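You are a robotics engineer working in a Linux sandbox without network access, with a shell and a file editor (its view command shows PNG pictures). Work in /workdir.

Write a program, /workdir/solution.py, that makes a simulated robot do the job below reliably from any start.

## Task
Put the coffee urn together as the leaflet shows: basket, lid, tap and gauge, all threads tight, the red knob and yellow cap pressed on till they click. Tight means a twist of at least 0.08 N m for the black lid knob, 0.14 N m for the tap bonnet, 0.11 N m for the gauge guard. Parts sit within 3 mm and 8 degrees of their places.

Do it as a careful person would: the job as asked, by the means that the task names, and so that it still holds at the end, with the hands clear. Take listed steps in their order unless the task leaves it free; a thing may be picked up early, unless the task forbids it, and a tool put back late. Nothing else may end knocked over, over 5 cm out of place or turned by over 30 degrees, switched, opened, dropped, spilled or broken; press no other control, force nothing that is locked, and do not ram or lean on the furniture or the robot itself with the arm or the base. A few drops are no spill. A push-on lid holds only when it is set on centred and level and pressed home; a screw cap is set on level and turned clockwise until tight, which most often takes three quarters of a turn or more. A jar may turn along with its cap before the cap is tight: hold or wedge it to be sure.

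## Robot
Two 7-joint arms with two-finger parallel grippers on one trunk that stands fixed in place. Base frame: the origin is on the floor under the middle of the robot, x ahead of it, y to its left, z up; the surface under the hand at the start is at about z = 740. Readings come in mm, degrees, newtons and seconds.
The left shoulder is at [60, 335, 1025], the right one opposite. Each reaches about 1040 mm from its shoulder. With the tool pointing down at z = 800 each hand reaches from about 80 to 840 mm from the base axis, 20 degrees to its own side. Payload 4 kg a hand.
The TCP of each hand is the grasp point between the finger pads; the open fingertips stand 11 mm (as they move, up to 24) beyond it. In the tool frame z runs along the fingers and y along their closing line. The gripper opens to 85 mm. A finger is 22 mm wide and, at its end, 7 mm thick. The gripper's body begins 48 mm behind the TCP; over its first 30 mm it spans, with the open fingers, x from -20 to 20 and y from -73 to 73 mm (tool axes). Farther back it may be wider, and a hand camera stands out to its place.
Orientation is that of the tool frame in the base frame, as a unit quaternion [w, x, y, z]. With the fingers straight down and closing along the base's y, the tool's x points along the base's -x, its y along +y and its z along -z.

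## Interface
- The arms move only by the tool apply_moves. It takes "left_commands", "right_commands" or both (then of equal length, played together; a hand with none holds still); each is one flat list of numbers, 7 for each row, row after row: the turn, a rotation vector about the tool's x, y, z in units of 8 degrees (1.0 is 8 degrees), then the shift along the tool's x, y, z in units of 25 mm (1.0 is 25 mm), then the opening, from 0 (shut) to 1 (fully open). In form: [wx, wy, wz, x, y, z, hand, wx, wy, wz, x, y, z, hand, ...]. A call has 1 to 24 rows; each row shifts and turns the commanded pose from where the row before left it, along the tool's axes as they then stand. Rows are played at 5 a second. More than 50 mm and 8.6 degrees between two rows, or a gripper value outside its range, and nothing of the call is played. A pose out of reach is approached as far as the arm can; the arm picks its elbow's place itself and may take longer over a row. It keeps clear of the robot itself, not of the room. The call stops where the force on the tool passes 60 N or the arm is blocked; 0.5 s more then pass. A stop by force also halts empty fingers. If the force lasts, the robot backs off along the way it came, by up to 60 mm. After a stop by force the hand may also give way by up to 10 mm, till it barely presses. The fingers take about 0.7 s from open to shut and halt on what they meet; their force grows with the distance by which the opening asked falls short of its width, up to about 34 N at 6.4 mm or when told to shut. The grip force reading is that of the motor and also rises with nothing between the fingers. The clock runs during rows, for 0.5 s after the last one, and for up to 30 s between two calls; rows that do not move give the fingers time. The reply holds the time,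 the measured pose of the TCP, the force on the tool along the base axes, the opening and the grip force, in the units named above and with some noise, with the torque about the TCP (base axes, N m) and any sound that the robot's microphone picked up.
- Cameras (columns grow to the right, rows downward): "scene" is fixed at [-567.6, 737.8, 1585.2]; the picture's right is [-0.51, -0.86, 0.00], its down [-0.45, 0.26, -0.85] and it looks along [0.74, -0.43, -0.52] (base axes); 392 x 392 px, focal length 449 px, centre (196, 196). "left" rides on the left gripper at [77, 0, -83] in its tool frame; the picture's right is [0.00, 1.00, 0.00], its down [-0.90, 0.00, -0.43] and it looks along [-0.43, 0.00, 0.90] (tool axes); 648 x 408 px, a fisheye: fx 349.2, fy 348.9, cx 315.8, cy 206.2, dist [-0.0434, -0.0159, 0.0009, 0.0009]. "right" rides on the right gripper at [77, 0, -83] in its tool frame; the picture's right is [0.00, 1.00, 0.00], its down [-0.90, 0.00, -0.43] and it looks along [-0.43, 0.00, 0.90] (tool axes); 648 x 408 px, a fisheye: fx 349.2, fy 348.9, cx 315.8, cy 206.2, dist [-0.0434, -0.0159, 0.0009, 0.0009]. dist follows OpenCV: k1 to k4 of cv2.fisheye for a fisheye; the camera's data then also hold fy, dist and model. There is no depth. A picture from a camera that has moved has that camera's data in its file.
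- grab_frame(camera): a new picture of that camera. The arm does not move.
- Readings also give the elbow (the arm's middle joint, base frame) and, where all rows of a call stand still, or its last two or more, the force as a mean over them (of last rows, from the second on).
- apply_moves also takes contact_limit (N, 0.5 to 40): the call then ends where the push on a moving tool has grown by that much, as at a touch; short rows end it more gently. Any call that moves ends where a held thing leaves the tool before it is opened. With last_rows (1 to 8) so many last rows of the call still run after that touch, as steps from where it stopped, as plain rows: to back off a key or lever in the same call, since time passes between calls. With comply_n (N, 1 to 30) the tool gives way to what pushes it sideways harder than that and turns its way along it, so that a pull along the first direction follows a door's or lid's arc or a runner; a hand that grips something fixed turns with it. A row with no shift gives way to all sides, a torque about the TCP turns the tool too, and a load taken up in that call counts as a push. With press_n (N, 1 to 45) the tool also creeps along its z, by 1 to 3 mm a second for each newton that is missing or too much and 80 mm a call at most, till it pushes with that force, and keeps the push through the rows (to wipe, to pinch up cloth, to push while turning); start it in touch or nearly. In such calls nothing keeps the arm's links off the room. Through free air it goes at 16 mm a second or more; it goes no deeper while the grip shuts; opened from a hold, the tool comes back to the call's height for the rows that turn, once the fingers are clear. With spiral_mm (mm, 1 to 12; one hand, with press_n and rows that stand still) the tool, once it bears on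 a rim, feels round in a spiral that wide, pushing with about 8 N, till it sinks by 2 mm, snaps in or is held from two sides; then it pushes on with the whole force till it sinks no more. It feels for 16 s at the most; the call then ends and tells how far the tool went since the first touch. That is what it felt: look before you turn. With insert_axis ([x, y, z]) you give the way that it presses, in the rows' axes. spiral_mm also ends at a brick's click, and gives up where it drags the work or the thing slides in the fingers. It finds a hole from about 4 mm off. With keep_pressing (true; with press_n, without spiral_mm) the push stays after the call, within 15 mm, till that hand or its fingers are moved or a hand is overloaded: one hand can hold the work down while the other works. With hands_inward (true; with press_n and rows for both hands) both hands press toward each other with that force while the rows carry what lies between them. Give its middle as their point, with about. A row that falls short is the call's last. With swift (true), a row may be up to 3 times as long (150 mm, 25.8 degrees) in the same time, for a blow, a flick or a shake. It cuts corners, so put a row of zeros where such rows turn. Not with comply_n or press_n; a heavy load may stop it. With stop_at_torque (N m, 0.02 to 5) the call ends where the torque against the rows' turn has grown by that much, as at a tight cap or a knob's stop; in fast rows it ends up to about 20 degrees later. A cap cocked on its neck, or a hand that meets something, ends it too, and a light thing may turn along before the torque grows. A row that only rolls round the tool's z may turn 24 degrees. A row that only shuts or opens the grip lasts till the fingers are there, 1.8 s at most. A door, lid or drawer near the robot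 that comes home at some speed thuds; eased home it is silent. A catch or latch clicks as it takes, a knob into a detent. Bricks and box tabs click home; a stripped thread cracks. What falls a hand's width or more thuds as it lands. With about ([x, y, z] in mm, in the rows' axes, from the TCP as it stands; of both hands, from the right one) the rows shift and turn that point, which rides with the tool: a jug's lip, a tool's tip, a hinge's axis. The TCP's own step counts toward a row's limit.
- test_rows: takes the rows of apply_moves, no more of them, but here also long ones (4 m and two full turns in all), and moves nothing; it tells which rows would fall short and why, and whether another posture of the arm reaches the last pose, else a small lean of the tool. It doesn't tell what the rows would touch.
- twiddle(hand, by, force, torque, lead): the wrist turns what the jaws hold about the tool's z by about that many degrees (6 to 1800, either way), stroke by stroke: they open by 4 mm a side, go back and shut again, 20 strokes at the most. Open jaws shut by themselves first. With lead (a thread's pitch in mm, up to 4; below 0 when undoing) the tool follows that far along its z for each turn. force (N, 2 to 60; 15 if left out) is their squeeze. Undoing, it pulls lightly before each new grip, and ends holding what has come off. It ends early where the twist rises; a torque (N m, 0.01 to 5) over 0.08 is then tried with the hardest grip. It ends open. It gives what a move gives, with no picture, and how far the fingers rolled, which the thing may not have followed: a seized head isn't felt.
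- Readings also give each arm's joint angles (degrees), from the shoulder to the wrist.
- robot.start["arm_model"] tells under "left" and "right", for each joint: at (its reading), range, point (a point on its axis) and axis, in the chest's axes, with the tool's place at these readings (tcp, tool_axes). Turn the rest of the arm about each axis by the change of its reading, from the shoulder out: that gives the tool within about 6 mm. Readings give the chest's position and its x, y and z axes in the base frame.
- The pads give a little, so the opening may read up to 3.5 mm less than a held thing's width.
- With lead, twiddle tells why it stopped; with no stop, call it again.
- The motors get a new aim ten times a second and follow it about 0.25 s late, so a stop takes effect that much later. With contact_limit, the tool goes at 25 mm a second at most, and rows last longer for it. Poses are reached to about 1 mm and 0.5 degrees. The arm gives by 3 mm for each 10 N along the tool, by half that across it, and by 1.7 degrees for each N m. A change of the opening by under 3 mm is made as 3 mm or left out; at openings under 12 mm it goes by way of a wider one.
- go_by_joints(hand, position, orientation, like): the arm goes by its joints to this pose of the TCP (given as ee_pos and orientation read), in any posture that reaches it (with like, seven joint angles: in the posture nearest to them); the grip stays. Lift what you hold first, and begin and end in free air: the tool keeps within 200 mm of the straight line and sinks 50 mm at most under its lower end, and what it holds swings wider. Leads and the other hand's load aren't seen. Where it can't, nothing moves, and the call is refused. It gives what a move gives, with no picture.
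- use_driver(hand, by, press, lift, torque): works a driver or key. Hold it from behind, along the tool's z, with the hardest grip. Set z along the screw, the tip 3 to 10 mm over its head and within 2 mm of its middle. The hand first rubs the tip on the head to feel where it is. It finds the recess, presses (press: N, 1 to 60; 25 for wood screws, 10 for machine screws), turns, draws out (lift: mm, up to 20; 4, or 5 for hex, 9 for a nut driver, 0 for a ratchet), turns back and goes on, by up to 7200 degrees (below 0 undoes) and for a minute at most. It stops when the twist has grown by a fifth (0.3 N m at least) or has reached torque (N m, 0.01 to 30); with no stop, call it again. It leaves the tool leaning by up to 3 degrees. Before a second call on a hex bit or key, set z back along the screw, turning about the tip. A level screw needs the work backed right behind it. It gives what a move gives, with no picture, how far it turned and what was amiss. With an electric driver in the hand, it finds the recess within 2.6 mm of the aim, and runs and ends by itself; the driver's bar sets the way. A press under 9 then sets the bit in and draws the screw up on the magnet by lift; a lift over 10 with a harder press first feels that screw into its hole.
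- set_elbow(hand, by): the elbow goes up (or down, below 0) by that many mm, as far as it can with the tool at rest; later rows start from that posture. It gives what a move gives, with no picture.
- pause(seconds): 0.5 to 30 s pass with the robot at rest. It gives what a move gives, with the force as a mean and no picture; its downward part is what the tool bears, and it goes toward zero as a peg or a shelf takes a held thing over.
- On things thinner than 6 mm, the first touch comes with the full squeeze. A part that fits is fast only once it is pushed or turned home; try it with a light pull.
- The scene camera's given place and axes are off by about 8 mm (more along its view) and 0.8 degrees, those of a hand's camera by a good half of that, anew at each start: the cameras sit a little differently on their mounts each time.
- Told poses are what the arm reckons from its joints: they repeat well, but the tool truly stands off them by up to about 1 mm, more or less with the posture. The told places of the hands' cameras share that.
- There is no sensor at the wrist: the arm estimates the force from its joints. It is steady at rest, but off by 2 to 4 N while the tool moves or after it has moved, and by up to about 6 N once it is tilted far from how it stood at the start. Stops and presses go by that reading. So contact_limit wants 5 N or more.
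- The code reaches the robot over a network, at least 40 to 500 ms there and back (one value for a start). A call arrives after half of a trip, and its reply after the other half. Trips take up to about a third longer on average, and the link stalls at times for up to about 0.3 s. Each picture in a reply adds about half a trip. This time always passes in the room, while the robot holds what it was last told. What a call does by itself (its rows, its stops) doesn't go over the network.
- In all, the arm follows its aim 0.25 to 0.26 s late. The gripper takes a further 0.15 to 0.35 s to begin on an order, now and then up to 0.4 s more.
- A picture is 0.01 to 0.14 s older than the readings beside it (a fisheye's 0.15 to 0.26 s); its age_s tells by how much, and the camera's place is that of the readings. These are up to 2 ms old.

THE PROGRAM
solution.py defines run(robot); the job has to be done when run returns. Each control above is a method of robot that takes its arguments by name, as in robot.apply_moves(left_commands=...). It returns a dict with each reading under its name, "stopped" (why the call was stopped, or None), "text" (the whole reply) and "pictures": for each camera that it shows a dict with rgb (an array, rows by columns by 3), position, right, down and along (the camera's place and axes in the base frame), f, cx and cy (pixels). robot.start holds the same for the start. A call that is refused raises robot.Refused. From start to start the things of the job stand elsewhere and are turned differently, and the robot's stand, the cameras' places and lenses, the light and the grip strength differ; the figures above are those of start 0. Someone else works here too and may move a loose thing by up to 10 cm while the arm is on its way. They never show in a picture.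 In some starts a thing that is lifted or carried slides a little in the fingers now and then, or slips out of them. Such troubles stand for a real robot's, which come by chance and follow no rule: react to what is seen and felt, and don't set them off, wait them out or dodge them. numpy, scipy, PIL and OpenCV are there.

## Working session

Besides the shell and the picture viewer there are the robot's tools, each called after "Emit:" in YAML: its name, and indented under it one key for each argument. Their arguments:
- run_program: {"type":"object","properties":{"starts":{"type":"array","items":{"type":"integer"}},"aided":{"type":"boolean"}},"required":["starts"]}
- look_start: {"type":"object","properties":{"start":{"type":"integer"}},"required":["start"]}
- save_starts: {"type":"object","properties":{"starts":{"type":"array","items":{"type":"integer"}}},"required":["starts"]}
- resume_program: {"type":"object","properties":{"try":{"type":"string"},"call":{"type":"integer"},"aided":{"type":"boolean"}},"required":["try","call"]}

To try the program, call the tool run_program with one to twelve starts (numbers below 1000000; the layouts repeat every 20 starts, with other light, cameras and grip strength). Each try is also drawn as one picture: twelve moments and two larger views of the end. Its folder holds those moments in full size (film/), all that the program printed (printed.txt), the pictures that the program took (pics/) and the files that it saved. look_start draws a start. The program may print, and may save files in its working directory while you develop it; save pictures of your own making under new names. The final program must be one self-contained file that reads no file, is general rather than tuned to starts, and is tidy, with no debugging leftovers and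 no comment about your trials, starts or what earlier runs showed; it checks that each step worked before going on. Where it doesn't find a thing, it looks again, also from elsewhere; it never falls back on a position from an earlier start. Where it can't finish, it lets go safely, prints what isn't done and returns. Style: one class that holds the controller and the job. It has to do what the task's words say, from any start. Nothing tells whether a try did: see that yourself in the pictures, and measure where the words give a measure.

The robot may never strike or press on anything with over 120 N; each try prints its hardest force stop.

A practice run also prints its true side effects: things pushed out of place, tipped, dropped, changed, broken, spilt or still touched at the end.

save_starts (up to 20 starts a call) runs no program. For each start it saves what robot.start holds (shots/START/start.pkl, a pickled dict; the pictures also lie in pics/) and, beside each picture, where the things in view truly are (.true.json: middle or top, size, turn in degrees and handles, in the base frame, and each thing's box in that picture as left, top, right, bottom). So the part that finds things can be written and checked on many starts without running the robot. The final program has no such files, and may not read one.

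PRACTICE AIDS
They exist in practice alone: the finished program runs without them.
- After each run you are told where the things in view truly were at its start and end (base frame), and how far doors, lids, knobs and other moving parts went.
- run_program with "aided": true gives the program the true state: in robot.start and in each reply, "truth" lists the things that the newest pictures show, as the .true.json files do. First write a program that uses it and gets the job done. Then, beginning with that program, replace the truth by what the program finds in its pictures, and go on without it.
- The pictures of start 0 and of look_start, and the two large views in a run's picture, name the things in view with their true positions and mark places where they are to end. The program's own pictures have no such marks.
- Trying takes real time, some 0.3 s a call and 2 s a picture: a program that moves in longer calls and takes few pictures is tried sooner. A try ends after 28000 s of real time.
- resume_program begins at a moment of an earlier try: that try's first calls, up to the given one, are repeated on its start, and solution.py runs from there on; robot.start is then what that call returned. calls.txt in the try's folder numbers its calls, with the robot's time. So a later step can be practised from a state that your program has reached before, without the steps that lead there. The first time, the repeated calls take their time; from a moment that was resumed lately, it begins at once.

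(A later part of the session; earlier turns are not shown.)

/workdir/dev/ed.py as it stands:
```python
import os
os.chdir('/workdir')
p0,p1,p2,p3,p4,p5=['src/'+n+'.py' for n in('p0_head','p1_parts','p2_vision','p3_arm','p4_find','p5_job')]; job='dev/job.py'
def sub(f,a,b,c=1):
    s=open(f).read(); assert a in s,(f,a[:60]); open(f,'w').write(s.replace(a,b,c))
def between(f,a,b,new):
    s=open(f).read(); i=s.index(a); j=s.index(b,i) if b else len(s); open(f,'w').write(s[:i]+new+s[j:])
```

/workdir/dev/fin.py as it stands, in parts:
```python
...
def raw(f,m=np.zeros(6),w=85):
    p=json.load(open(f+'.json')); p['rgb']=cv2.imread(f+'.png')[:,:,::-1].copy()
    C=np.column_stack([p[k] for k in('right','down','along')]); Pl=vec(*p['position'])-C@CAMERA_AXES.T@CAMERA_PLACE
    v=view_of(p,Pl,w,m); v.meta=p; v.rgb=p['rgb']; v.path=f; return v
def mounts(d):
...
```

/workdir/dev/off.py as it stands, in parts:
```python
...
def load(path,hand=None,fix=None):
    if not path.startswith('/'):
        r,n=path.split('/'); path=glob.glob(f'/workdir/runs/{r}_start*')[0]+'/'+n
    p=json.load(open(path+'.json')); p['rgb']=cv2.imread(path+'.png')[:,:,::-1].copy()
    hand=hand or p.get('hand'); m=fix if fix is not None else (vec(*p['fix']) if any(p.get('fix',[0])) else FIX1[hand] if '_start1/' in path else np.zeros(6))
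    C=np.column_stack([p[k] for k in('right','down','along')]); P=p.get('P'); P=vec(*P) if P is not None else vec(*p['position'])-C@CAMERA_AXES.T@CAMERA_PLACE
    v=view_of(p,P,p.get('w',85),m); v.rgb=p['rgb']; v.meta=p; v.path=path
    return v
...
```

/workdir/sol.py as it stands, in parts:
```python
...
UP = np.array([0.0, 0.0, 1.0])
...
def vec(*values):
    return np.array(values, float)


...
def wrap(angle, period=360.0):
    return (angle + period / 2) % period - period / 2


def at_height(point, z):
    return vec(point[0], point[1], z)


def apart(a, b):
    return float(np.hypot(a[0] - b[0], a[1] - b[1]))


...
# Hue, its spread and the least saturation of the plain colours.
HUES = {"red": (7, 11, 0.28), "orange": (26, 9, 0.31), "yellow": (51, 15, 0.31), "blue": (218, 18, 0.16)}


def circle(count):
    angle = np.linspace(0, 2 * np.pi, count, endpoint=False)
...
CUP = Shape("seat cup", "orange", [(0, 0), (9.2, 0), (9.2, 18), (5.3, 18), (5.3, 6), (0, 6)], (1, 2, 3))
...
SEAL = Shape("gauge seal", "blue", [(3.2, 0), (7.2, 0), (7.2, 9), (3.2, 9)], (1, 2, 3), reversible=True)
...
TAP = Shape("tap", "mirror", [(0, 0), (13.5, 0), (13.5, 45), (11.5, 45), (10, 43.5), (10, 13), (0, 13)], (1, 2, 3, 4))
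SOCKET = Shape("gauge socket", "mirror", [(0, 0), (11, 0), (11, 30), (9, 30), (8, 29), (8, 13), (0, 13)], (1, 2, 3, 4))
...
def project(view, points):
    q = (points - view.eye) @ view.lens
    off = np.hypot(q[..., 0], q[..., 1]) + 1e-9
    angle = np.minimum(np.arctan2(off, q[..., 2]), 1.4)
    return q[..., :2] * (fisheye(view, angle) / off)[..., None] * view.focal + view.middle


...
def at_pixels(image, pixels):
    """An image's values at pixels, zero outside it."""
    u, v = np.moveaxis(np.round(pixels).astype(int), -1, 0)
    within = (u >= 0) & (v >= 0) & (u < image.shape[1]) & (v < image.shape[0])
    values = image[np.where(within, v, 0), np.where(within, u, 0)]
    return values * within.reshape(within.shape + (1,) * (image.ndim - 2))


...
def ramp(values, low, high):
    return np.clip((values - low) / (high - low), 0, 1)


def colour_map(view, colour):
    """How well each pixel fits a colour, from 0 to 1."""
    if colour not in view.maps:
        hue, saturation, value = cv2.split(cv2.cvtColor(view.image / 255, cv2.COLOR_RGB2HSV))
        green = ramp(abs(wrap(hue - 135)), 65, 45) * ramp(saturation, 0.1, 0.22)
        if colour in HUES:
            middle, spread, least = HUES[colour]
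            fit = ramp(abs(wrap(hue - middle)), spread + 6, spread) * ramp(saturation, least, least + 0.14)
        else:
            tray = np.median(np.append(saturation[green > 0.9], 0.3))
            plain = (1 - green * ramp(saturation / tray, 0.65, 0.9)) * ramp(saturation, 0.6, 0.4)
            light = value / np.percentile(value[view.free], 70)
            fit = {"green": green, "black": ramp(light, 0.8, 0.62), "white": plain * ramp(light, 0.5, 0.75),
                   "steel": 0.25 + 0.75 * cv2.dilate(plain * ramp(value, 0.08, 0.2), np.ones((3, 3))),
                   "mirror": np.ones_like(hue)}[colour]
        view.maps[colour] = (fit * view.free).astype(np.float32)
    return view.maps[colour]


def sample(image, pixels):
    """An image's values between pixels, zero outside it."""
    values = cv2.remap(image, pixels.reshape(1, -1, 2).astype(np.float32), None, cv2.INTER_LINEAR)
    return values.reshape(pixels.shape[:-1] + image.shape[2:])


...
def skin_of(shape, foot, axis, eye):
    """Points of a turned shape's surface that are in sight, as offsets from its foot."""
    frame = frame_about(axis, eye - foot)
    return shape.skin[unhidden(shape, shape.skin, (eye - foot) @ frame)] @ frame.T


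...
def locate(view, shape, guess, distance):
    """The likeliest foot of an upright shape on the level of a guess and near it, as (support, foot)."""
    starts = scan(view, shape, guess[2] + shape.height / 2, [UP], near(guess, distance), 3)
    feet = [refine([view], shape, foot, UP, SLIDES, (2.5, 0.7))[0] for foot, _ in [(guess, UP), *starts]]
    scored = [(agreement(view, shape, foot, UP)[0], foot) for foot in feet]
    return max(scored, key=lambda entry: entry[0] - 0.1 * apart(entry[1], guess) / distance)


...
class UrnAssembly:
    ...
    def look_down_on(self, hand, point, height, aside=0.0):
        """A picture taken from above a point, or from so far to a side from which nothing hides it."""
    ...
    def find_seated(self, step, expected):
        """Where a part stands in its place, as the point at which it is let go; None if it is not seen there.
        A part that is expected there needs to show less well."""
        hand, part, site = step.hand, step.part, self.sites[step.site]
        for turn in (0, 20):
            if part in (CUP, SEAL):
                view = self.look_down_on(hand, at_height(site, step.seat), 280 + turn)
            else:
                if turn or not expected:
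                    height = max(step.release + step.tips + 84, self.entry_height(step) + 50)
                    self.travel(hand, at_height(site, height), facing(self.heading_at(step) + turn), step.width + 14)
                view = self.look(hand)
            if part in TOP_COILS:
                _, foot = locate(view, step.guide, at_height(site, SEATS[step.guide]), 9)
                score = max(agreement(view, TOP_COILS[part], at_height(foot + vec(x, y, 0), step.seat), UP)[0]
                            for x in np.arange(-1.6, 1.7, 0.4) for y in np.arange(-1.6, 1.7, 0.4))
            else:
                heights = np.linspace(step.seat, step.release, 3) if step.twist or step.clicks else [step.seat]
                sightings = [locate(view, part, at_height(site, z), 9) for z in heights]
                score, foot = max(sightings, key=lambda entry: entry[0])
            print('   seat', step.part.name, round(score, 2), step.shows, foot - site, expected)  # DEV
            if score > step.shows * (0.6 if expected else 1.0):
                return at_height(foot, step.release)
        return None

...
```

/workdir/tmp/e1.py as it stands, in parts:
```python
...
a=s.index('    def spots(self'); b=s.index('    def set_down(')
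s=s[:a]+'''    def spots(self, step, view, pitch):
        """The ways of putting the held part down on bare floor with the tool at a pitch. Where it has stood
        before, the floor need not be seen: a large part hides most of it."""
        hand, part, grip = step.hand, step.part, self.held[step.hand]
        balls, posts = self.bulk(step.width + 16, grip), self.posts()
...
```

```bash
cd /workdir; cat src/p4_find.py; cat tmp/blue2.py; cat dev/etamp.py; cat dev/_res.py dev/job.py; cat dev/fin.py
```

```text
    # ---------------------------------------------------------------- looking

    def look(self, hand):
        picture = self.call("grab_frame", camera=hand)["pictures"][hand]
        return view_of(picture, self.place(hand), self.width(hand), self.mount[hand])

    def look_from(self, hand, eye, axes, opening=None):
        place = self.within_reach(hand, eye - axes @ CAMERA_PLACE, axes)
        self.travel(hand, place, axes, opening)
        return self.look(hand)

    def look_down_on(self, hand, point, height, aside=0.0):
        """A picture taken from above a point, or from so far to a side from which nothing hides it."""
        ahead = self.azimuth(hand, point)
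        pitch = np.interp(apart(point, SHOULDER[hand]), (300, 450, 750), (0, -12, -30))
        axes, balls, posts = facing(ahead, pitch), self.bulk(FULL_OPENING), self.posts()
        screens = posts[(np.linalg.norm(posts[:, :2] - point[:2], axis=1) > posts[:, 3] + 5)]
        eye = at_height(point + (25 + pitch) * height / 150 * toward(ahead), TRAY + height)
        eye[1] -= SIDE[hand] * max(SIDE[hand] * eye[1] + 130 - self.wall(hand), 0)
        options = []
        for lift in range(0, 200, 20):
            for turn in (-90, 90, -135, 135):
                offset = aside * toward(ahead + SIDE[hand] * turn) + lift * UP
                place = self.within_reach(hand, eye + offset - axes @ CAMERA_PLACE, axes)
                if self.room(hand, balls, posts, [(place, axes)]) > 15:
                    ray = np.linspace(point, place + axes @ CAMERA_PLACE, 30)
                    room = self.clearance(np.zeros((1, 4)), screens, [(p, axes) for p in ray[2:]])
                    options.append((max(20 - room, 0) + lift / 5 + abs(turn) / 20, place))
        if not options:
            raise Setback("there is no room for a look")
        self.travel(hand, min(options, key=lambda option: option[0])[1], axes)
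        return self.look(hand)

    def overview(self, hand, shift=0.0):
        """Pictures that together show a hand's side of the table."""
        stations = [(490, 220, 0), (560, 220, -15), (620, 220, -30), (620, 430, -30), (560, 430, -15), (490, 430, 0)]
        return [self.look_from(hand, vec(x + shift, SIDE[hand] * (y - shift), 1105), facing(0, pitch), FULL_OPENING)
                for x, y, pitch in stations]

    @staticmethod
    def azimuth(hand, place):
        return bearing(place - SHOULDER[hand])

    def calibrate(self, hand):
        """Finds how a camera truly sits on its hand, from pictures of a flat part; the right hand's part also
        tells where the furniture stands."""
        mark = PARTS[hand][0]
        for shift in (0, 40, -30):
            found = [entry for view in self.overview(hand, shift)
                     for entry in search([view], mark, near(vec(540, 330 * SIDE[hand], TRAY), 330), False, 2)]
            foot = at_height(max(found, key=lambda entry: entry[0])[1], TRAY)
            if hand == "right":
                self.origin = foot[:2]
            ahead = self.azimuth(hand, foot)
            views = []
            for aside, z, turn in [(0, 955, -80), (0, 955, 0), (0, 955, 80), (0, 1070, 80), (0, 1070, 0),
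                                   (0, 1070, -80), (-110, 995, 0), (60, 995, 0)]:
                axes = facing(ahead + turn)
                place = at_height(foot + aside * SIDE[hand] * toward(ahead + 90), z)
                views.append(self.look_from(hand, place + axes @ CAMERA_PLACE, axes))
            mount, misfit = mount_from(views, mark, foot)
            if misfit < 0.4:
                self.mount[hand] = mount
                return
        raise Unfinished(f"the {hand} camera could not be set up on the {mark.name}")

    # ---------------------------------------------------------------- finding the loose parts

    def ground(self, hand, part):
        """Tells which places a part may be at: on the hand's side of the table, and not where another thing is."""
        plan = np.zeros((1800, 1000), np.uint8)
        (x, y), wall = self.origin.astype(int), int(self.wall(hand))
        low, high = (-150, wall - 30) if hand == "left" else (30 - wall, 150)
        plan[900 + low:900 + high, x + int(TABLE_EDGE):x + 260] = 1
        plan[900 + y + int(LEAFLET_CORNER[1]):, x + int(LEAFLET_CORNER[0]):] = 0
        for x, y, top, radius in self.posts(part, BIN):
            if top < 925:
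                cv2.circle(plan, (int(x), int(900 + y)), int(radius + 3), 0, -1)
        return lambda places: at_pixels(plan, places[..., :2] + [0, 900]) > 0

    def survey(self, hand, shift=0.0):
        """Notes where a hand's parts seem to be, with further guesses for each."""
        views = self.overview(hand, shift)
        parts = [part for part in PARTS[hand] if all(step.part is not part for step in self.fitted)]
        for part in parts:
            self.loose.pop(part, None)
        for view in views:
            for shape, foot in self.standing():
                hide(view, shape, foot, UP)
        for part in parts:
            found = search(views, part, self.ground(hand, part), part in self.maybe_toppled, 4)
            self.guesses[part] = [pose for _, *pose in found[:4]]
            print('   survey', part.name, [round(f[0], 2) for f in found[:4]])  # DEV
            if found and found[0][0] > FAINT:
                score, *pose = found[0]
                self.loose[part] = pose
                for view in views if score > CLEAR else []:
                    hide(view, part, *pose)

    def find(self, hand, part):
        """Looks at a loose part from two places close above it; returns a view and the part's foot and axis."""
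        height = max(255, part.height + 150)
        for shift, least in ((0, CLEAR), (40, CLEAR), (-30, (CLEAR + FAINT) / 2), (None, FAINT)):
            guesses = self.guesses[part]
            for _ in range(6):
                if not guesses:
                    break
                middle = middle_of(part, *guesses.pop(0))
                views = [self.look_down_on(hand, middle, height, aside) for aside in (100, 0)]
                ground, around = self.ground(hand, part), near(middle, 140)
                found = search(views[1:], part, lambda places: ground(places) & around(places),
                               part in self.maybe_toppled, 5)
                found = [confirm(views, part, *pose) for score, *pose in found[:3] if score > FAINT / 2]
                found = [(score - self.doubt(middle_of(part, *pose), middle), pose) for score, *pose in found]
                score, pose = max(found, key=lambda entry: entry[0], default=(0, None))
                print('   confirm', [round(f[0], 2) for f in found])  # DEV
                if score > FAINT / 2 and apart(middle_of(part, *pose), middle) > 40:
                    guesses.insert(0 if score > FAINT else len(guesses), pose)
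                elif score > least:
                    self.loose[part], self.guesses[part] = pose, [pose]
                    return views[1], *pose
            if shift is not None:
                self.maybe_toppled.add(part)
                self.survey(hand, shift)
        raise Unfinished(f"the {part.name} is not to be found")

    def doubt(self, middle, expected):
        """What speaks against a part's being at a place: vain tries for it there, and the way from where it was."""
        return 0.06 * sum(apart(middle, miss.middle) < 10 for miss in self.misses) + apart(middle, expected) / 2000

    # ---------------------------------------------------------------- finding the urn

    def find_urn(self, hand):
        """Finds the urn's axis by its top, then its tap by a look at both sides between the handles."""
        top = LID if any(step.part is LID for step in self.fitted) else RIM
        guess = self.sites.get(URN, vec(600, 20, TABLE))
        for shift in (0, 0, 30, -30, 50, -50):
            view = self.look_from(hand, at_height(guess, 1250) + vec(-40, shift, 0), facing(0, -25), FULL_OPENING)
            score, urn = locate(view, top, at_height(guess, SEATS[top]), 220)
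            print('   rim', urn, score)  # DEV
            if score < FAINT:
                guess = vec(600 + shift, 20, TABLE)
                continue
            centred, guess = apart(urn, guess) < 45, urn
            if not centred:
                continue
            across = self.tap_side + wrap(handle_side(view, urn) + 90 - self.tap_side, 180)
            self.place_urn(urn, across)
            sides = []
            for side in (across, across + 180):
                view = self.look_down_on(hand, urn + (145 + shift / 3) * toward(side - 22), 385)
                sides.append(fixtures_in(view, urn, side))
                if sides[-1][0] > CLEAR:
                    break
            score, side = max(sides)
            print('   sides', across, sides)  # DEV
            if score > CLEAR or score > max(FAINT / 2, 2 * min(sides)[0]):
                self.place_urn(urn, side)
                return
        raise Unfinished("the urn is not to be found")
from fin import *
res=pickle.load(open('/workdir/tmp/seatpics.pkl','rb'))
def blueness(v):
    r,g,b=cv2.split(v.image+4)
    x=np.log(b/np.maximum(r,g)); return x,np.median(x[v.free&(colour_map(v,'green')<0.1)&(v.image.max(2)<250)])
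for d,fs in res:
    m=mounts(d)['right']
    for f in fs:
        n=int(os.path.basename(f)[:3])
        if n<370: continue
        v=raw(f,m,28); below=on_level(v,v.middle,799)
        if 380<n<470:
            s,t=locate(v,TAP,at_height(v.eye,799)+vec(0,0,0),45)
            if s<.3: continue
            c,cf=locate(v,CUP,at_height(t,812),9)
            so,g=locate(v,SOCKET,t+vec(-90,-46,0),12); x,w=blueness(v)
            px=project(v,at_height(g,821)+5.3*circle(12))
            print(d[-3:],n,'CUP %.2f'%c,'empty socket %.2f blue %.2f max %.2f white %.2f'%(so,sample(x,px).mean()-w,sample(x,px).max()-w,w))
        else:
            so,g=locate(v,SOCKET,at_height(v.eye,799),45)
            if so<.45 or apart(g,v.eye)>40: continue
            s,sf=locate(v,SEAL,at_height(g,812),9); x,w=blueness(v); px=project(v,at_height(g,821)+5.3*circle(12))
            print(d[-3:],n,'                 SEAL %.2f socket %.2f blue %.2f min %.2f white %.2f'%(s,so,sample(x,px).mean()-w,sample(x,px).min()-w,w))
def run(robot):
    j=UrnAssembly(robot); h='right'; S={s.part:s for s in STEPS}; DEV.n=500; s=S[GLASS]
    j.mount[h]=vec(-1.16,0.11,-1.,-0.09,-0.22,0.02)
    j.opening[h]=8.0; j.opening['left']=j.width('left'); j.origin=vec(565,-276); j.place_urn(vec(494,-8,TABLE),-27); j.sites[SOCKET]=vec(527,-119.5,799); j.fitted=STEPS[:13]
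    j.held[h]=SimpleNamespace(part=GLASS,foot=vec(0,0,95+fingertip(14)),axis=-UP,width=j.width(h))
    def seen(t):
        st(j,h,'   %s'%t); tag(t); K.clear(); j.look(h); print('  >>',t,'seal',tstr('gauge seal'),'glass',tstr('gauge tube'),'foot',j.foot_held(h))
    try:
        end,axes,off=j.approach(s); seen('approach')
        j.move(h,end-off-3*UP,step=4,contact_limit=6); seen('touch')
        for f in (6,9,12,12,15,18,22,26):
            j.stay(h,8,press_n=f); seen('press%d'%f)
        j.move(h,j.place(h)+25*UP,step=8,wait=1); seen('up')
    except (Setback,Unfinished) as e: print('ABORT',e)
    print('END'+'\n'*2500)
RESUME=None
BY={s.name:s for s in [*SITES,*PARTS['left'],*PARTS['right']]}
def ckpt(j):
    L=lambda a:np.asarray(a).tolist()
    json.dump(dict(call=DEV.calls,n=DEV.n,mount={h:L(m) for h,m in j.mount.items()},opening=j.opening,aim={h:[L(x) for x in a] for h,a in j.aim.items()},
      loose={p.name:[L(x) for x in v] for p,v in j.loose.items()},guesses={p.name:[[L(x) for x in g] for g in v] for p,v in j.guesses.items()},
      fitted=len(j.fitted),sites={p.name:L(v) for p,v in j.sites.items()},tap=j.tap_side,origin=L(j.origin)),open('ck_%02d.ck'%len(j.fitted),'w'))
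def restore(j,c):
    A=np.array; DEV.calls=c['call']; DEV.n=c['n']; j.mount={h:A(m) for h,m in c['mount'].items()}; j.opening=c['opening']; j.aim={h:tuple(A(x) for x in a) for h,a in c['aim'].items()}
    j.loose={BY[p]:[A(x) for x in v] for p,v in c['loose'].items()}; j.guesses={BY[p]:[[A(x) for x in g] for g in v] for p,v in c['guesses'].items()}
    j.fitted=STEPS[:c['fitted']]; j.place_urn(A(c.get('urn',[0,0,0])),c['tap']); j.sites.update({BY[p]:A(v) for p,v in c.get('sites',{}).items()}); j.origin=A(c['origin'])
def wrapm(name,pre=None,post=None):
    f=getattr(UrnAssembly,name)
    def g(self,*a,**k):
        if pre: pre(self,*a,**k)
        r=f(self,*a,**k)
        if post: post(self,r,*a,**k)
        return r
    setattr(UrnAssembly,name,g)
def tag(t): DEV.tag=t
def tstr(n):
    t=K.get(n); return '%s tilt %s z%s'%(t['centre'],t['tilt'],t['foot_top_z']) if t else '-'
def post_survey(j,r,hand,*a):
    for p in PARTS[hand]:
        if p.name in K and all(s.part is not p for s in j.fitted):
            d=[round(apart(middle_of(p,*g),K[p.name]['centre'])) for g in j.guesses[p]]
            if not d or d[0]>4: 
                print('   SURVEY MISS',p.name,d)
                if CHEAT: g=[vec(*K[p.name]['centre'])-UP*p.height/2*1,UP]; j.guesses[p].insert(0,g); j.loose.pop(p,None)
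SEEN={}; CHEAT=False; STOP_AT=None
def post_look(j,v,hand):
    g=j.held[hand]
    for t in j.state.get('truth') or []:
        n=t['name']
        if g and n==g.part.name:
            d=(vec(*t['centre'])-v.place)@v.axes-(g.foot+g.axis*g.part.height/2)
            if np.linalg.norm(d)>1.6 or t['tilt']>1: print('   TRUE INHAND',n,d,'tilt',t['tilt'],'t',j.state['t'])
            SEEN.pop(n,None); continue
        if n in SEEN and np.linalg.norm(vec(*t['centre'])-SEEN[n])>4: print('   TRUE MOVED',n,SEEN[n],'->',tstr(n),'t',j.state['t'])
        SEEN[n]=vec(*t['centre'])
wrapm('look',post=post_look)
wrapm('overview',lambda j,h,*a:tag('over_'+h),lambda j,r,h,*a:tag('cal_'+h))
wrapm('survey',post=post_survey)
wrapm('find_urn',lambda j,*a:tag('urn'),lambda j,r,*a:print('   true urn',K.get('coffee urn body') and (vec(*K['coffee urn body']['centre'])-35*toward(K['coffee urn body']['yaw']-90),K['coffee urn body']['yaw']-90)))
wrapm('find',lambda j,h,p,*a:tag('find_'+p.name),lambda j,r,h,p,*a:print('   found %.2f'%support([r[0]],p,*r[1:]),middle_of(p,*r[1:]),r[2],'true',tstr(p.name)))
wrapm('grasp',lambda j,s,*a:tag('hover_'+s.part.name),lambda j,r,s,*a:print('   held',j.held[s.hand].foot,j.held[s.hand].width))
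wrapm('set_down',lambda j,s,*a:tag('spot_'+s.part.name))
wrapm('measure_rim',lambda j,s:tag('rim'))
wrapm('take_aim',lambda j,s:tag('aim_'+s.part.name),lambda j,r,s:print('   true guide',tstr(s.guide.name),'inhand',tstr(s.part.name)))
wrapm('find_seated',lambda j,s,*a:tag('seat_'+s.part.name),lambda j,r,s,*a:print('   SEATED' if r is not None else '   NOT SEATED',s.part.name,tstr(s.part.name),'want',s.seat))
wrapm('fit',lambda j,s:(ckpt(j),print('== %s t=%.0f call %d'%(s.part.name,j.state['t'],DEV.calls))))
def run(robot):
    j=UrnAssembly(robot)
    for t in robot.start.get('truth') or []: K[t['name']]=t
    try:
        if RESUME: restore(j,RESUME)
        else: j.prepare()
        if STOP_AT: del STEPS[STOP_AT:]
        j.assemble()
    except Unfinished as e: print('UNFINISHED',e); j.give_up(e)
    print('END t',j.state['t'],'fitted',len(j.fitted)); print('\n'*2500)
"""Offline tools for runs of the hand-in file."""
from off import *
import pickle, io, contextlib
def pics(d): return sorted(f[:-4] for f in glob.glob('/workdir/runs/%s/pics/*.png'%d) if not os.path.basename(f).startswith('000'))
def callno(d):
    c=[int(l.split()[0]) for l in open('/workdir/runs/%s/calls.txt'%d) if 'grab_frame' in l]
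    return {int(os.path.basename(f)[:3]) if os.path.basename(f)[3]=='_' else int(os.path.basename(f)[:4]):n for f,n in zip(pics(d),c)}
def raw(f,m=np.zeros(6),w=85):
    p=json.load(open(f+'.json')); p['rgb']=cv2.imread(f+'.png')[:,:,::-1].copy()
    C=np.column_stack([p[k] for k in('right','down','along')]); Pl=vec(*p['position'])-C@CAMERA_AXES.T@CAMERA_PLACE
    v=view_of(p,Pl,w,m); v.meta=p; v.rgb=p['rgb']; v.path=f; return v
def mounts(d):
    c='/workdir/tmp/mount_%s.pkl'%d
    if not os.path.exists(c):
        M={}
        for h in HANDS:
            vs=[raw(f) for f in [f for f in pics(d) if f.endswith(h)][6:14]]
            with contextlib.redirect_stdout(io.StringIO()): M[h]=mount_from(vs,PARTS[h][0],at_height(vs[4].place,TRAY))[0]
        pickle.dump(M,open(c,'wb'))
    return pickle.load(open(c,'rb'))
def V(d,n,h='right',w=85): return raw('/workdir/runs/%s/pics/%03d_%s'%(d,n,h),mounts(d)[h],w)
```

```bash
cd /workdir; nproc; cat dev/hook.py | head -60; ls runs | tail -30
```

```text
2

import json,time
np.set_printoptions(precision=2,suppress=True,linewidth=170)
def st(j,h,tag=''):
    l=j.state; R=j.axes(h)
    print(tag,'t=%.1f'%l['t'],h[0],j.place(h),'hd %.1f'%bearing(R[:,0]),'lean',swing(-UP,R[:,2])[:2],'F',j.force(h),'Tz',l[h+'_torque'][2],'w',l[h+'_gripper_width'],l[h+'_finger_force'],(l.get('stopped') or '')[:110],(j.last or {}).get('heard') or '')
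def jt(j,h): print('   joints',j.state[h+'_joint angles'],'elbow',j.state[h+'_elbow'],j.posture(h,j.place(h),j.axes(h)))
K={}; DEV=SimpleNamespace(n=0,calls=0,tag='v')
def truth(j,n):
    for t in j.state.get('truth') or []:
        if t['name']==n: return t
_call=UrnAssembly.call
def _c(self,control,**a):
    r=_call(self,control,**a); DEV.calls+=1
    for t in r.get('truth') or []: K[t['name']]=t
    if control!='grab_frame': self.last=r
    else:
        h=a['camera']; p=r['pictures'][h]; DEV.n+=1; name='%03d_%s'%(DEV.n,DEV.tag.replace(' ','_'))
        cv2.imwrite(name+'.png',p['rgb'][:,:,::-1])
        json.dump({**{k:(v.tolist() if hasattr(v,'tolist') else v) for k,v in p.items() if k!='rgb'},'P':self.place(h).tolist(),'w':self.width(h),'hand':h,'fix':self.mount[h].tolist(),'truth':r.get('truth'),'call':DEV.calls,'t':self.state['t']},open(name+'.json','w'))
    if control=='set_elbow': print('      ELBOW raised',a['hand'],r['t'])
    if r.get('stopped') and not any(k in a for k in('contact_limit','stop_at_torque')): print('      STOP',r['stopped'],r['t'],'w',r['left_gripper_width'],r['right_gripper_width'])
    if r.get('heard'): print('      HEARD',r['heard'],'t',r['t'])
    return r
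UrnAssembly.call=_c; UrnAssembly.last=None
def tpose(t):
    y,k=np.radians(t['yaw']),np.radians(t['tilt'])
    return vec(*t['centre']),t['yaw'],t['tilt']
def swivel(j,h):
    al=unit(j.place(h)-WRIST*j.axes(h)[:,2]-SHOULDER[h]); up=unit(UP-al[2]*al); e=vec(*j.state[h+'_elbow'])-SHOULDER[h]
    return np.degrees(np.arctan2(SIDE[h]*e@np.cross(up,al),e@up))
UrnAssembly.force=lambda j,h:np.array(j.state[h+"_force"],float)
044_start132
045_start134
046_start134
047_start200
047_start201
047_start202
047_start203
047_start204
047_start205
047_start206
047_start207
047_start208
047_start209
047_start210
047_start211
048_start209
049_start209
050_start212
050_start213
050_start214
050_start215
050_start216
050_start217
050_start218
050_start219
050_start226
050_start228
050_start234
050_start238
051_start213
```

```bash
cd /workdir; cat src/p*.py > sol.py; cat > tmp/wb.py <<'EOF'
from fin import *
import sol
res=pickle.load(open('/workdir/tmp/seatpics.pkl','rb'))
def cast(v):
    m=v.free&(colour_map(v,'green')<0.1)&(v.image.max(2)<250)
    L=np.log(v.image[m]+4); return np.median(L-L.mean(1,keepdims=True),0)
rows=[]
for d,fs in res:
    m=mounts(d)['right']
    for f in fs:
        n=int(os.path.basename(f)[:3])
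        if n<370: continue
        v=raw(f,m,28)
        c=cast(v); img=(v.image+4)*np.exp(-c)-4
        hsv=cv2.cvtColor(np.clip(img,0,300).astype(np.float32)/255,cv2.COLOR_RGB2HSV); h0=cv2.cvtColor(v.image/255,cv2.COLOR_RGB2HSV)
        def show(sh,foot):
            px=project(v,foot+skin_of(sh,foot,UP,v.eye)); a=at_pixels(hsv,px); b=at_pixels(h0,px)
            return 'raw h %3.0f s %.2f v %.2f | wb h %3.0f s %.2f'%(np.median(wrap(b[:,0]-100)+100) if sh is CUP else np.median(b[:,0]),np.median(b[:,1]),np.median(b[:,2]),np.median(wrap(a[:,0]-100)+100) if sh is CUP else np.median(a[:,0]),np.median(a[:,1]))
        if 380<n<470:
            s,t=locate(v,TAP,at_height(v.eye,799)+vec(0,0,0),45)
            if s<.3: continue
            sc,cf=locate(v,CUP,at_height(t,812),9)
            so,g=locate(v,SOCKET,t+vec(-90,-46,0),12)
            print(d[-3:],n,c.round(2),'CUP %.2f'%sc,show(CUP,at_height(t,812)),'   empty socket',show(SEAL,at_height(g,812)))
            rows.append((d,f,'cup',t,g))
        else:
            so,g=locate(v,SOCKET,at_height(v.eye,799),45)
            if so<.45 or apart(g,v.eye)>40: continue
            s,sf=locate(v,SEAL,at_height(g,812),9)
            print(d[-3:],n,c.round(2),'SEAL %.2f'%s,show(SEAL,at_height(g,812)))
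            rows.append((d,f,'seal',None,g))
pickle.dump(rows,open('/workdir/tmp/seatrows.pkl','wb'))
EOF
time PYTHONPATH=dev:$PYTHONPATH python3 tmp/wb.py
```

```text
201 413 [ 0.08  0.02 -0.11] CUP 0.59 raw h  19 s 0.60 v 0.31 | wb h  16 s 0.51    empty socket raw h  45 s 0.08 v 0.88 | wb h 219 s 0.10
201 662 [ 0.08  0.03 -0.11] SEAL 0.40 raw h 225 s 0.27 v 0.32 | wb h 226 s 0.40
202 395 [ 0.07  0.02 -0.09] CUP 0.63 raw h  19 s 0.64 v 0.33 | wb h  17 s 0.58    empty socket raw h  50 s 0.06 v 0.79 | wb h 215 s 0.09
202 599 [ 0.07  0.02 -0.09] SEAL 0.38 raw h 230 s 0.26 v 0.34 | wb h 228 s 0.38
203 668 [ 0.04  0.02 -0.06] SEAL 0.62 raw h 224 s 0.41 v 0.33 | wb h 225 s 0.47
204 402 [ 0.02  0.02 -0.04] CUP 0.43 raw h  18 s 0.49 v 0.27 | wb h  14 s 0.46    empty socket raw h 108 s 0.05 v 0.38 | wb h 201 s 0.06
204 607 [ 0.02  0.02 -0.04] SEAL 0.46 raw h 223 s 0.40 v 0.24 | wb h 226 s 0.44
205 381 [ 0.08  0.01 -0.09] CUP 0.47 raw h  18 s 0.65 v 0.27 | wb h  17 s 0.58    empty socket raw h  23 s 0.04 v 0.85 | wb h 218 s 0.12
205 633 [ 0.08  0.   -0.08] SEAL 0.26 raw h 235 s 0.27 v 0.29 | wb h 229 s 0.39
206 432 [ 0.07  0.   -0.07] CUP 0.38 raw h  15 s 0.53 v 0.32 | wb h  13 s 0.46    empty socket raw h  23 s 0.06 v 0.69 | wb h 219 s 0.07
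206 696 [ 0.06  0.   -0.06] SEAL 0.55 raw h 229 s 0.37 v 0.25 | wb h 227 s 0.44
207 590 [ 0.08  0.02 -0.1 ] SEAL 0.70 raw h 227 s 0.34 v 0.36 | wb h 226 s 0.46
208 397 [ 0.03  0.02 -0.05] CUP 0.53 raw h  17 s 0.52 v 0.25 | wb h  14 s 0.47    empty socket raw h 164 s 0.04 v 0.67 | wb h 221 s 0.09
208 603 [ 0.02  0.02 -0.04] SEAL 0.62 raw h 221 s 0.41 v 0.24 | wb h 224 s 0.44
210 421 [ 0.14  0.01 -0.15] CUP 0.63 raw h  17 s 0.62 v 0.29 | wb h  15 s 0.49    empty socket raw h  32 s 0.15 v 0.89 | wb h 214 s 0.11
210 625 [ 0.14  0.01 -0.15] SEAL 0.04 raw h 254 s 0.13 v 0.26 | wb h 228 s 0.33
210 627 [ 0.14  0.01 -0.16] SEAL 0.14 raw h 246 s 0.16 v 0.30 | wb h 227 s 0.38
211 568 [ 0.07 -0.   -0.07] SEAL 0.20 raw h 238 s 0.18 v 0.38 | wb h 228 s 0.29
211 614 [ 0.08  0.   -0.08] SEAL 0.00 raw h  70 s 0.18 v 0.22 | wb h 150 s 0.11
212 425 [ 0.04  0.02 -0.06] CUP 0.39 raw h  16 s 0.50 v 0.32 | wb h  14 s 0.45    empty socket raw h  67 s 0.02 v 0.72 | wb h 224 s 0.08
212 661 [ 0.04  0.02 -0.06] SEAL 0.45 raw h 225 s 0.39 v 0.35 | wb h 226 s 0.45
213 409 [ 0.12  0.   -0.12] CUP 0.49 raw h  17 s 0.62 v 0.36 | wb h  16 s 0.51    empty socket raw h  30 s 0.12 v 0.83 | wb h 211 s 0.10
213 596 [ 0.11  0.   -0.12] SEAL 0.70 raw h 225 s 0.52 v 0.46 | wb h 224 s 0.62
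213 744 [ 0.12  0.   -0.12] SEAL 0.00 raw h  29 s 0.23 v 0.52 | wb h  83 s 0.03
214 421 [-0.   -0.01  0.01] CUP 0.15 raw h  11 s 0.45 v 0.26 | wb h  12 s 0.46    empty socket raw h 214 s 0.05 v 0.37 | wb h 201 s 0.04
214 645 [-0.01 -0.    0.01] SEAL 0.66 raw h 226 s 0.51 v 0.33 | wb h 225 s 0.50
215 456 [ 0.07  0.01 -0.08] CUP 0.48 raw h  16 s 0.53 v 0.32 | wb h  13 s 0.45    empty socket raw h  26 s 0.08 v 0.67 | wb h 224 s 0.09
215 682 [ 0.08  0.01 -0.1 ] SEAL 0.57 raw h 229 s 0.31 v 0.37 | wb h 227 s 0.43
215 727 [ 0.08  0.02 -0.1 ] SEAL 0.00 raw h 114 s 0.21 v 0.34 | wb h 154 s 0.23
216 402 [-0.01 -0.    0.01] CUP 0.11 raw h  12 s 0.40 v 0.28 | wb h  13 s 0.41    empty socket raw h 213 s 0.08 v 0.81 | wb h 213 s 0.06
216 622 [-0.02  0.    0.02] SEAL 0.53 raw h 225 s 0.43 v 0.40 | wb h 226 s 0.40
217 399 [ 0.23 -0.01 -0.22] CUP 0.44 raw h  16 s 0.70 v 0.35 | wb h  15 s 0.52    empty socket raw h  27 s 0.25 v 0.95 | wb h 205 s 0.15
217 604 [ 0.23 -0.   -0.22] SEAL 0.00 raw h 268 s 0.18 v 0.22 | wb h 228 s 0.41
217 607 [ 0.23 -0.   -0.22] SEAL 0.05 raw h 261 s 0.21 v 0.27 | wb h 227 s 0.46
217 627 [ 0.23 -0.   -0.22] SEAL 0.02 raw h 313 s 0.18 v 0.22 | wb h 230 s 0.35
217 629 [ 0.22 -0.01 -0.22] SEAL 0.00 raw h 264 s 0.21 v 0.23 | wb h 229 s 0.44
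218 395 [ 0.07  0.   -0.07] CUP 0.65 raw h  18 s 0.63 v 0.34 | wb h  17 s 0.57    empty socket raw h  28 s 0.04 v 0.71 | wb h 215 s 0.10
218 594 [ 0.08  0.01 -0.08] SEAL 0.65 raw h 227 s 0.38 v 0.37 | wb h 225 s 0.48
218 659 [ 0.07  0.01 -0.08] SEAL 0.00 raw h 127 s 0.27 v 0.30 | wb h 154 s 0.32
219 394 [ 0.08  0.01 -0.1 ] CUP 0.56 raw h  18 s 0.66 v 0.20 | wb h  17 s 0.58    empty socket raw h  41 s 0.06 v 0.55 | wb h 215 s 0.12
219 600 [ 0.09  0.02 -0.1 ] SEAL 0.55 raw h 227 s 0.37 v 0.28 | wb h 225 s 0.49
219 669 [ 0.09  0.02 -0.11] SEAL 0.00 raw h  99 s 0.18 v 0.32 | wb h 158 s 0.18
226 410 [ 0.09  0.01 -0.1 ] CUP 0.49 raw h  17 s 0.57 v 0.42 | wb h  15 s 0.47    empty socket raw h  39 s 0.02 v 0.98 | wb h 215 s 0.17
226 740 [ 0.09  0.01 -0.1 ] SEAL 0.11 raw h 239 s 0.20 v 0.33 | wb h 230 s 0.33
226 787 [ 0.1   0.01 -0.11] SEAL 0.00 raw h  33 s 0.19 v 0.49 | wb h 213 s 0.05
228 400 [ 0.05  0.02 -0.07] CUP 0.55 raw h  18 s 0.51 v 0.29 | wb h  14 s 0.44    empty socket raw h  98 s 0.03 v 0.87 | wb h 215 s 0.11
228 606 [ 0.05  0.02 -0.07] SEAL 0.58 raw h 226 s 0.36 v 0.26 | wb h 227 s 0.44
234 402 [ 0.09  0.01 -0.11] CUP 0.54 raw h  17 s 0.59 v 0.31 | wb h  14 s 0.49    empty socket raw h  37 s 0.13 v 0.63 | wb h 215 s 0.07
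234 607 [ 0.1   0.02 -0.11] SEAL 0.46 raw h 231 s 0.25 v 0.28 | wb h 227 s 0.40
238 400 [ 0.09  0.01 -0.1 ] CUP 0.51 raw h  17 s 0.58 v 0.28 | wb h  15 s 0.48    empty socket raw h  31 s 0.12 v 0.64 | wb h 215 s 0.06
238 608 [ 0.09  0.01 -0.09] SEAL 0.40 raw h 238 s 0.20 v 0.31 | wb h 229 s 0.34
238 672 [ 0.09  0.01 -0.1 ] SEAL 0.00 raw h 110 s 0.22 v 0.29 | wb h 153 s 0.26
real	0m14.484s
user	0m13.480s
sys	0m0.453s
```

```bash
cd /workdir; PYTHONPATH=dev:$PYTHONPATH python3 - <<'EOF'
from ed import *
sub(p1,'''"blue": (218, 18, 0.16)}
''','''"blue": (218, 18, 0.16)}
# The same for the parts that end deep in a socket, once the light's cast is taken off the picture.
SHADED_HUES = {"orange": (16, 9, 0.26), "blue": (227, 12, 0.2)}
''')
sub(p2,'''def colour_map(view, colour):''','''def hue_fit(hue, saturation, middle, spread, least):
    return ramp(abs(wrap(hue - middle)), spread + 6, spread) * ramp(saturation, least, least + 0.14)


def colour_map(view, colour):''')
sub(p2,'''            middle, spread, least = HUES[colour]
            fit = ramp(abs(wrap(hue - middle)), spread + 6, spread) * ramp(saturation, least, least + 0.14)
''','''            fit = hue_fit(hue, saturation, *HUES[colour])
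''')
sub(p2,'''def sample(image, pixels):''','''def allow_for_shade(view, colour):
    """Lets a colour count in a view also as it shows in deep shade, where the light's cast may outweigh it."""
    plain = view.free & (colour_map(view, "green") < 0.1) & (view.image.max(2) < 250)
    image = view.image + 4
    cast = np.exp(np.median(np.log(image[plain] / image[plain].mean(1, keepdims=True)), 0))
    hue, saturation, _ = cv2.split(cv2.cvtColor(np.maximum(image / cast - 4, 0) / 255, cv2.COLOR_RGB2HSV))
    view.maps[colour] = np.maximum(colour_map(view, colour), hue_fit(hue, saturation, *SHADED_HUES[colour]) * view.free)


def sample(image, pixels):''')
sub(p5,'''                view = self.look_down_on(hand, at_height(site, step.seat), 280 + turn)
''','''                view = self.look_down_on(hand, at_height(site, step.seat), 280 + turn)
                allow_for_shade(view, part.colour)
''')
EOF
cat src/p*.py > sol.py; cat > tmp/wb2.py <<'EOF'
from fin import *
rows=pickle.load(open('/workdir/tmp/seatrows.pkl','rb'))
for d,f,kind,t,g in rows:
    m=mounts(d)['right']; v=raw(f,m,28); w=raw(f,m,28); allow_for_shade(w,'orange'); allow_for_shade(w,'blue')
    assert w.maps['blue'].dtype==np.float32
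    s=lambda sh,p:'%.2f->%.2f'%(locate(v,sh,at_height(p,812),9)[0],locate(w,sh,at_height(p,812),9)[0])
    if kind=='cup': print(d[-3:],os.path.basename(f),'CUP',s(CUP,t),' empty socket as seal',s(SEAL,g),' as cup',s(CUP,g))
    else: print(d[-3:],os.path.basename(f),' '*70,'SEAL',s(SEAL,g))
EOF
time PYTHONPATH=dev:$PYTHONPATH python3 tmp/wb2.py
```

```text
201 413_right CUP 0.59->0.59  empty socket as seal 0.00->0.00  as cup 0.00->0.00
201 662_right                                                                        SEAL 0.40->0.56
202 395_right CUP 0.63->0.63  empty socket as seal 0.00->0.00  as cup 0.00->0.00
202 599_right                                                                        SEAL 0.38->0.56
203 668_right                                                                        SEAL 0.62->0.63
204 402_right CUP 0.43->0.45  empty socket as seal 0.00->0.00  as cup 0.00->0.00
204 607_right                                                                        SEAL 0.46->0.47
205 381_right CUP 0.47->0.49  empty socket as seal 0.00->0.00  as cup 0.00->0.00
205 633_right                                                                        SEAL 0.26->0.38
206 432_right CUP 0.38->0.55  empty socket as seal 0.00->0.00  as cup 0.00->0.00
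206 696_right                                                                        SEAL 0.55->0.57
207 590_right                                                                        SEAL 0.70->0.76
208 397_right CUP 0.53->0.59  empty socket as seal 0.00->0.00  as cup 0.00->0.00
208 603_right                                                                        SEAL 0.62->0.62
210 421_right CUP 0.63->0.65  empty socket as seal 0.00->0.00  as cup 0.00->0.00
210 625_right                                                                        SEAL 0.04->0.54
210 627_right                                                                        SEAL 0.14->0.57
211 568_right                                                                        SEAL 0.20->0.46
211 614_right                                                                        SEAL 0.00->0.00
212 425_right CUP 0.39->0.47  empty socket as seal 0.00->0.00  as cup 0.00->0.00
212 661_right                                                                        SEAL 0.45->0.46
213 409_right CUP 0.49->0.54  empty socket as seal 0.00->0.00  as cup 0.00->0.00
213 596_right                                                                        SEAL 0.70->0.70
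213 744_right                                                                        SEAL 0.00->0.00
214 421_right CUP 0.15->0.51  empty socket as seal 0.00->0.00  as cup 0.00->0.00
214 645_right                                                                        SEAL 0.66->0.66
215 456_right CUP 0.48->0.56  empty socket as seal 0.00->0.00  as cup 0.00->0.00
215 682_right                                                                        SEAL 0.57->0.68
215 727_right                                                                        SEAL 0.00->0.00
216 402_right CUP 0.11->0.40  empty socket as seal 0.00->0.00  as cup 0.00->0.00
216 622_right                                                                        SEAL 0.53->0.53
217 399_right CUP 0.44->0.56  empty socket as seal 0.00->0.00  as cup 0.06->0.06
217 604_right                                                                        SEAL 0.00->0.77
217 607_right                                                                        SEAL 0.05->0.82
217 627_right                                                                        SEAL 0.02->0.45
217 629_right                                                                        SEAL 0.00->0.78
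218 395_right CUP 0.65->0.69  empty socket as seal 0.00->0.00  as cup 0.00->0.00
218 594_right                                                                        SEAL 0.65->0.70
218 659_right                                                                        SEAL 0.00->0.00
219 394_right CUP 0.56->0.56  empty socket as seal 0.00->0.00  as cup 0.00->0.00
219 600_right                                                                        SEAL 0.55->0.59
219 669_right                                                                        SEAL 0.00->0.00
226 410_right CUP 0.49->0.52  empty socket as seal 0.00->0.00  as cup 0.00->0.00
226 740_right                                                                        SEAL 0.11->0.42
226 787_right                                                                        SEAL 0.00->0.00
228 400_right CUP 0.55->0.56  empty socket as seal 0.00->0.00  as cup 0.00->0.00
228 606_right                                                                        SEAL 0.58->0.62
234 402_right CUP 0.54->0.56  empty socket as seal 0.00->0.00  as cup 0.00->0.00
234 607_right                                                                        SEAL 0.46->0.62
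238 400_right CUP 0.51->0.54  empty socket as seal 0.00->0.00  as cup 0.00->0.00
238 608_right                                                                        SEAL 0.40->0.62
238 672_right                                                                        SEAL 0.00->0.00
real	0m19.039s
user	0m19.038s
sys	0m0.204s
```

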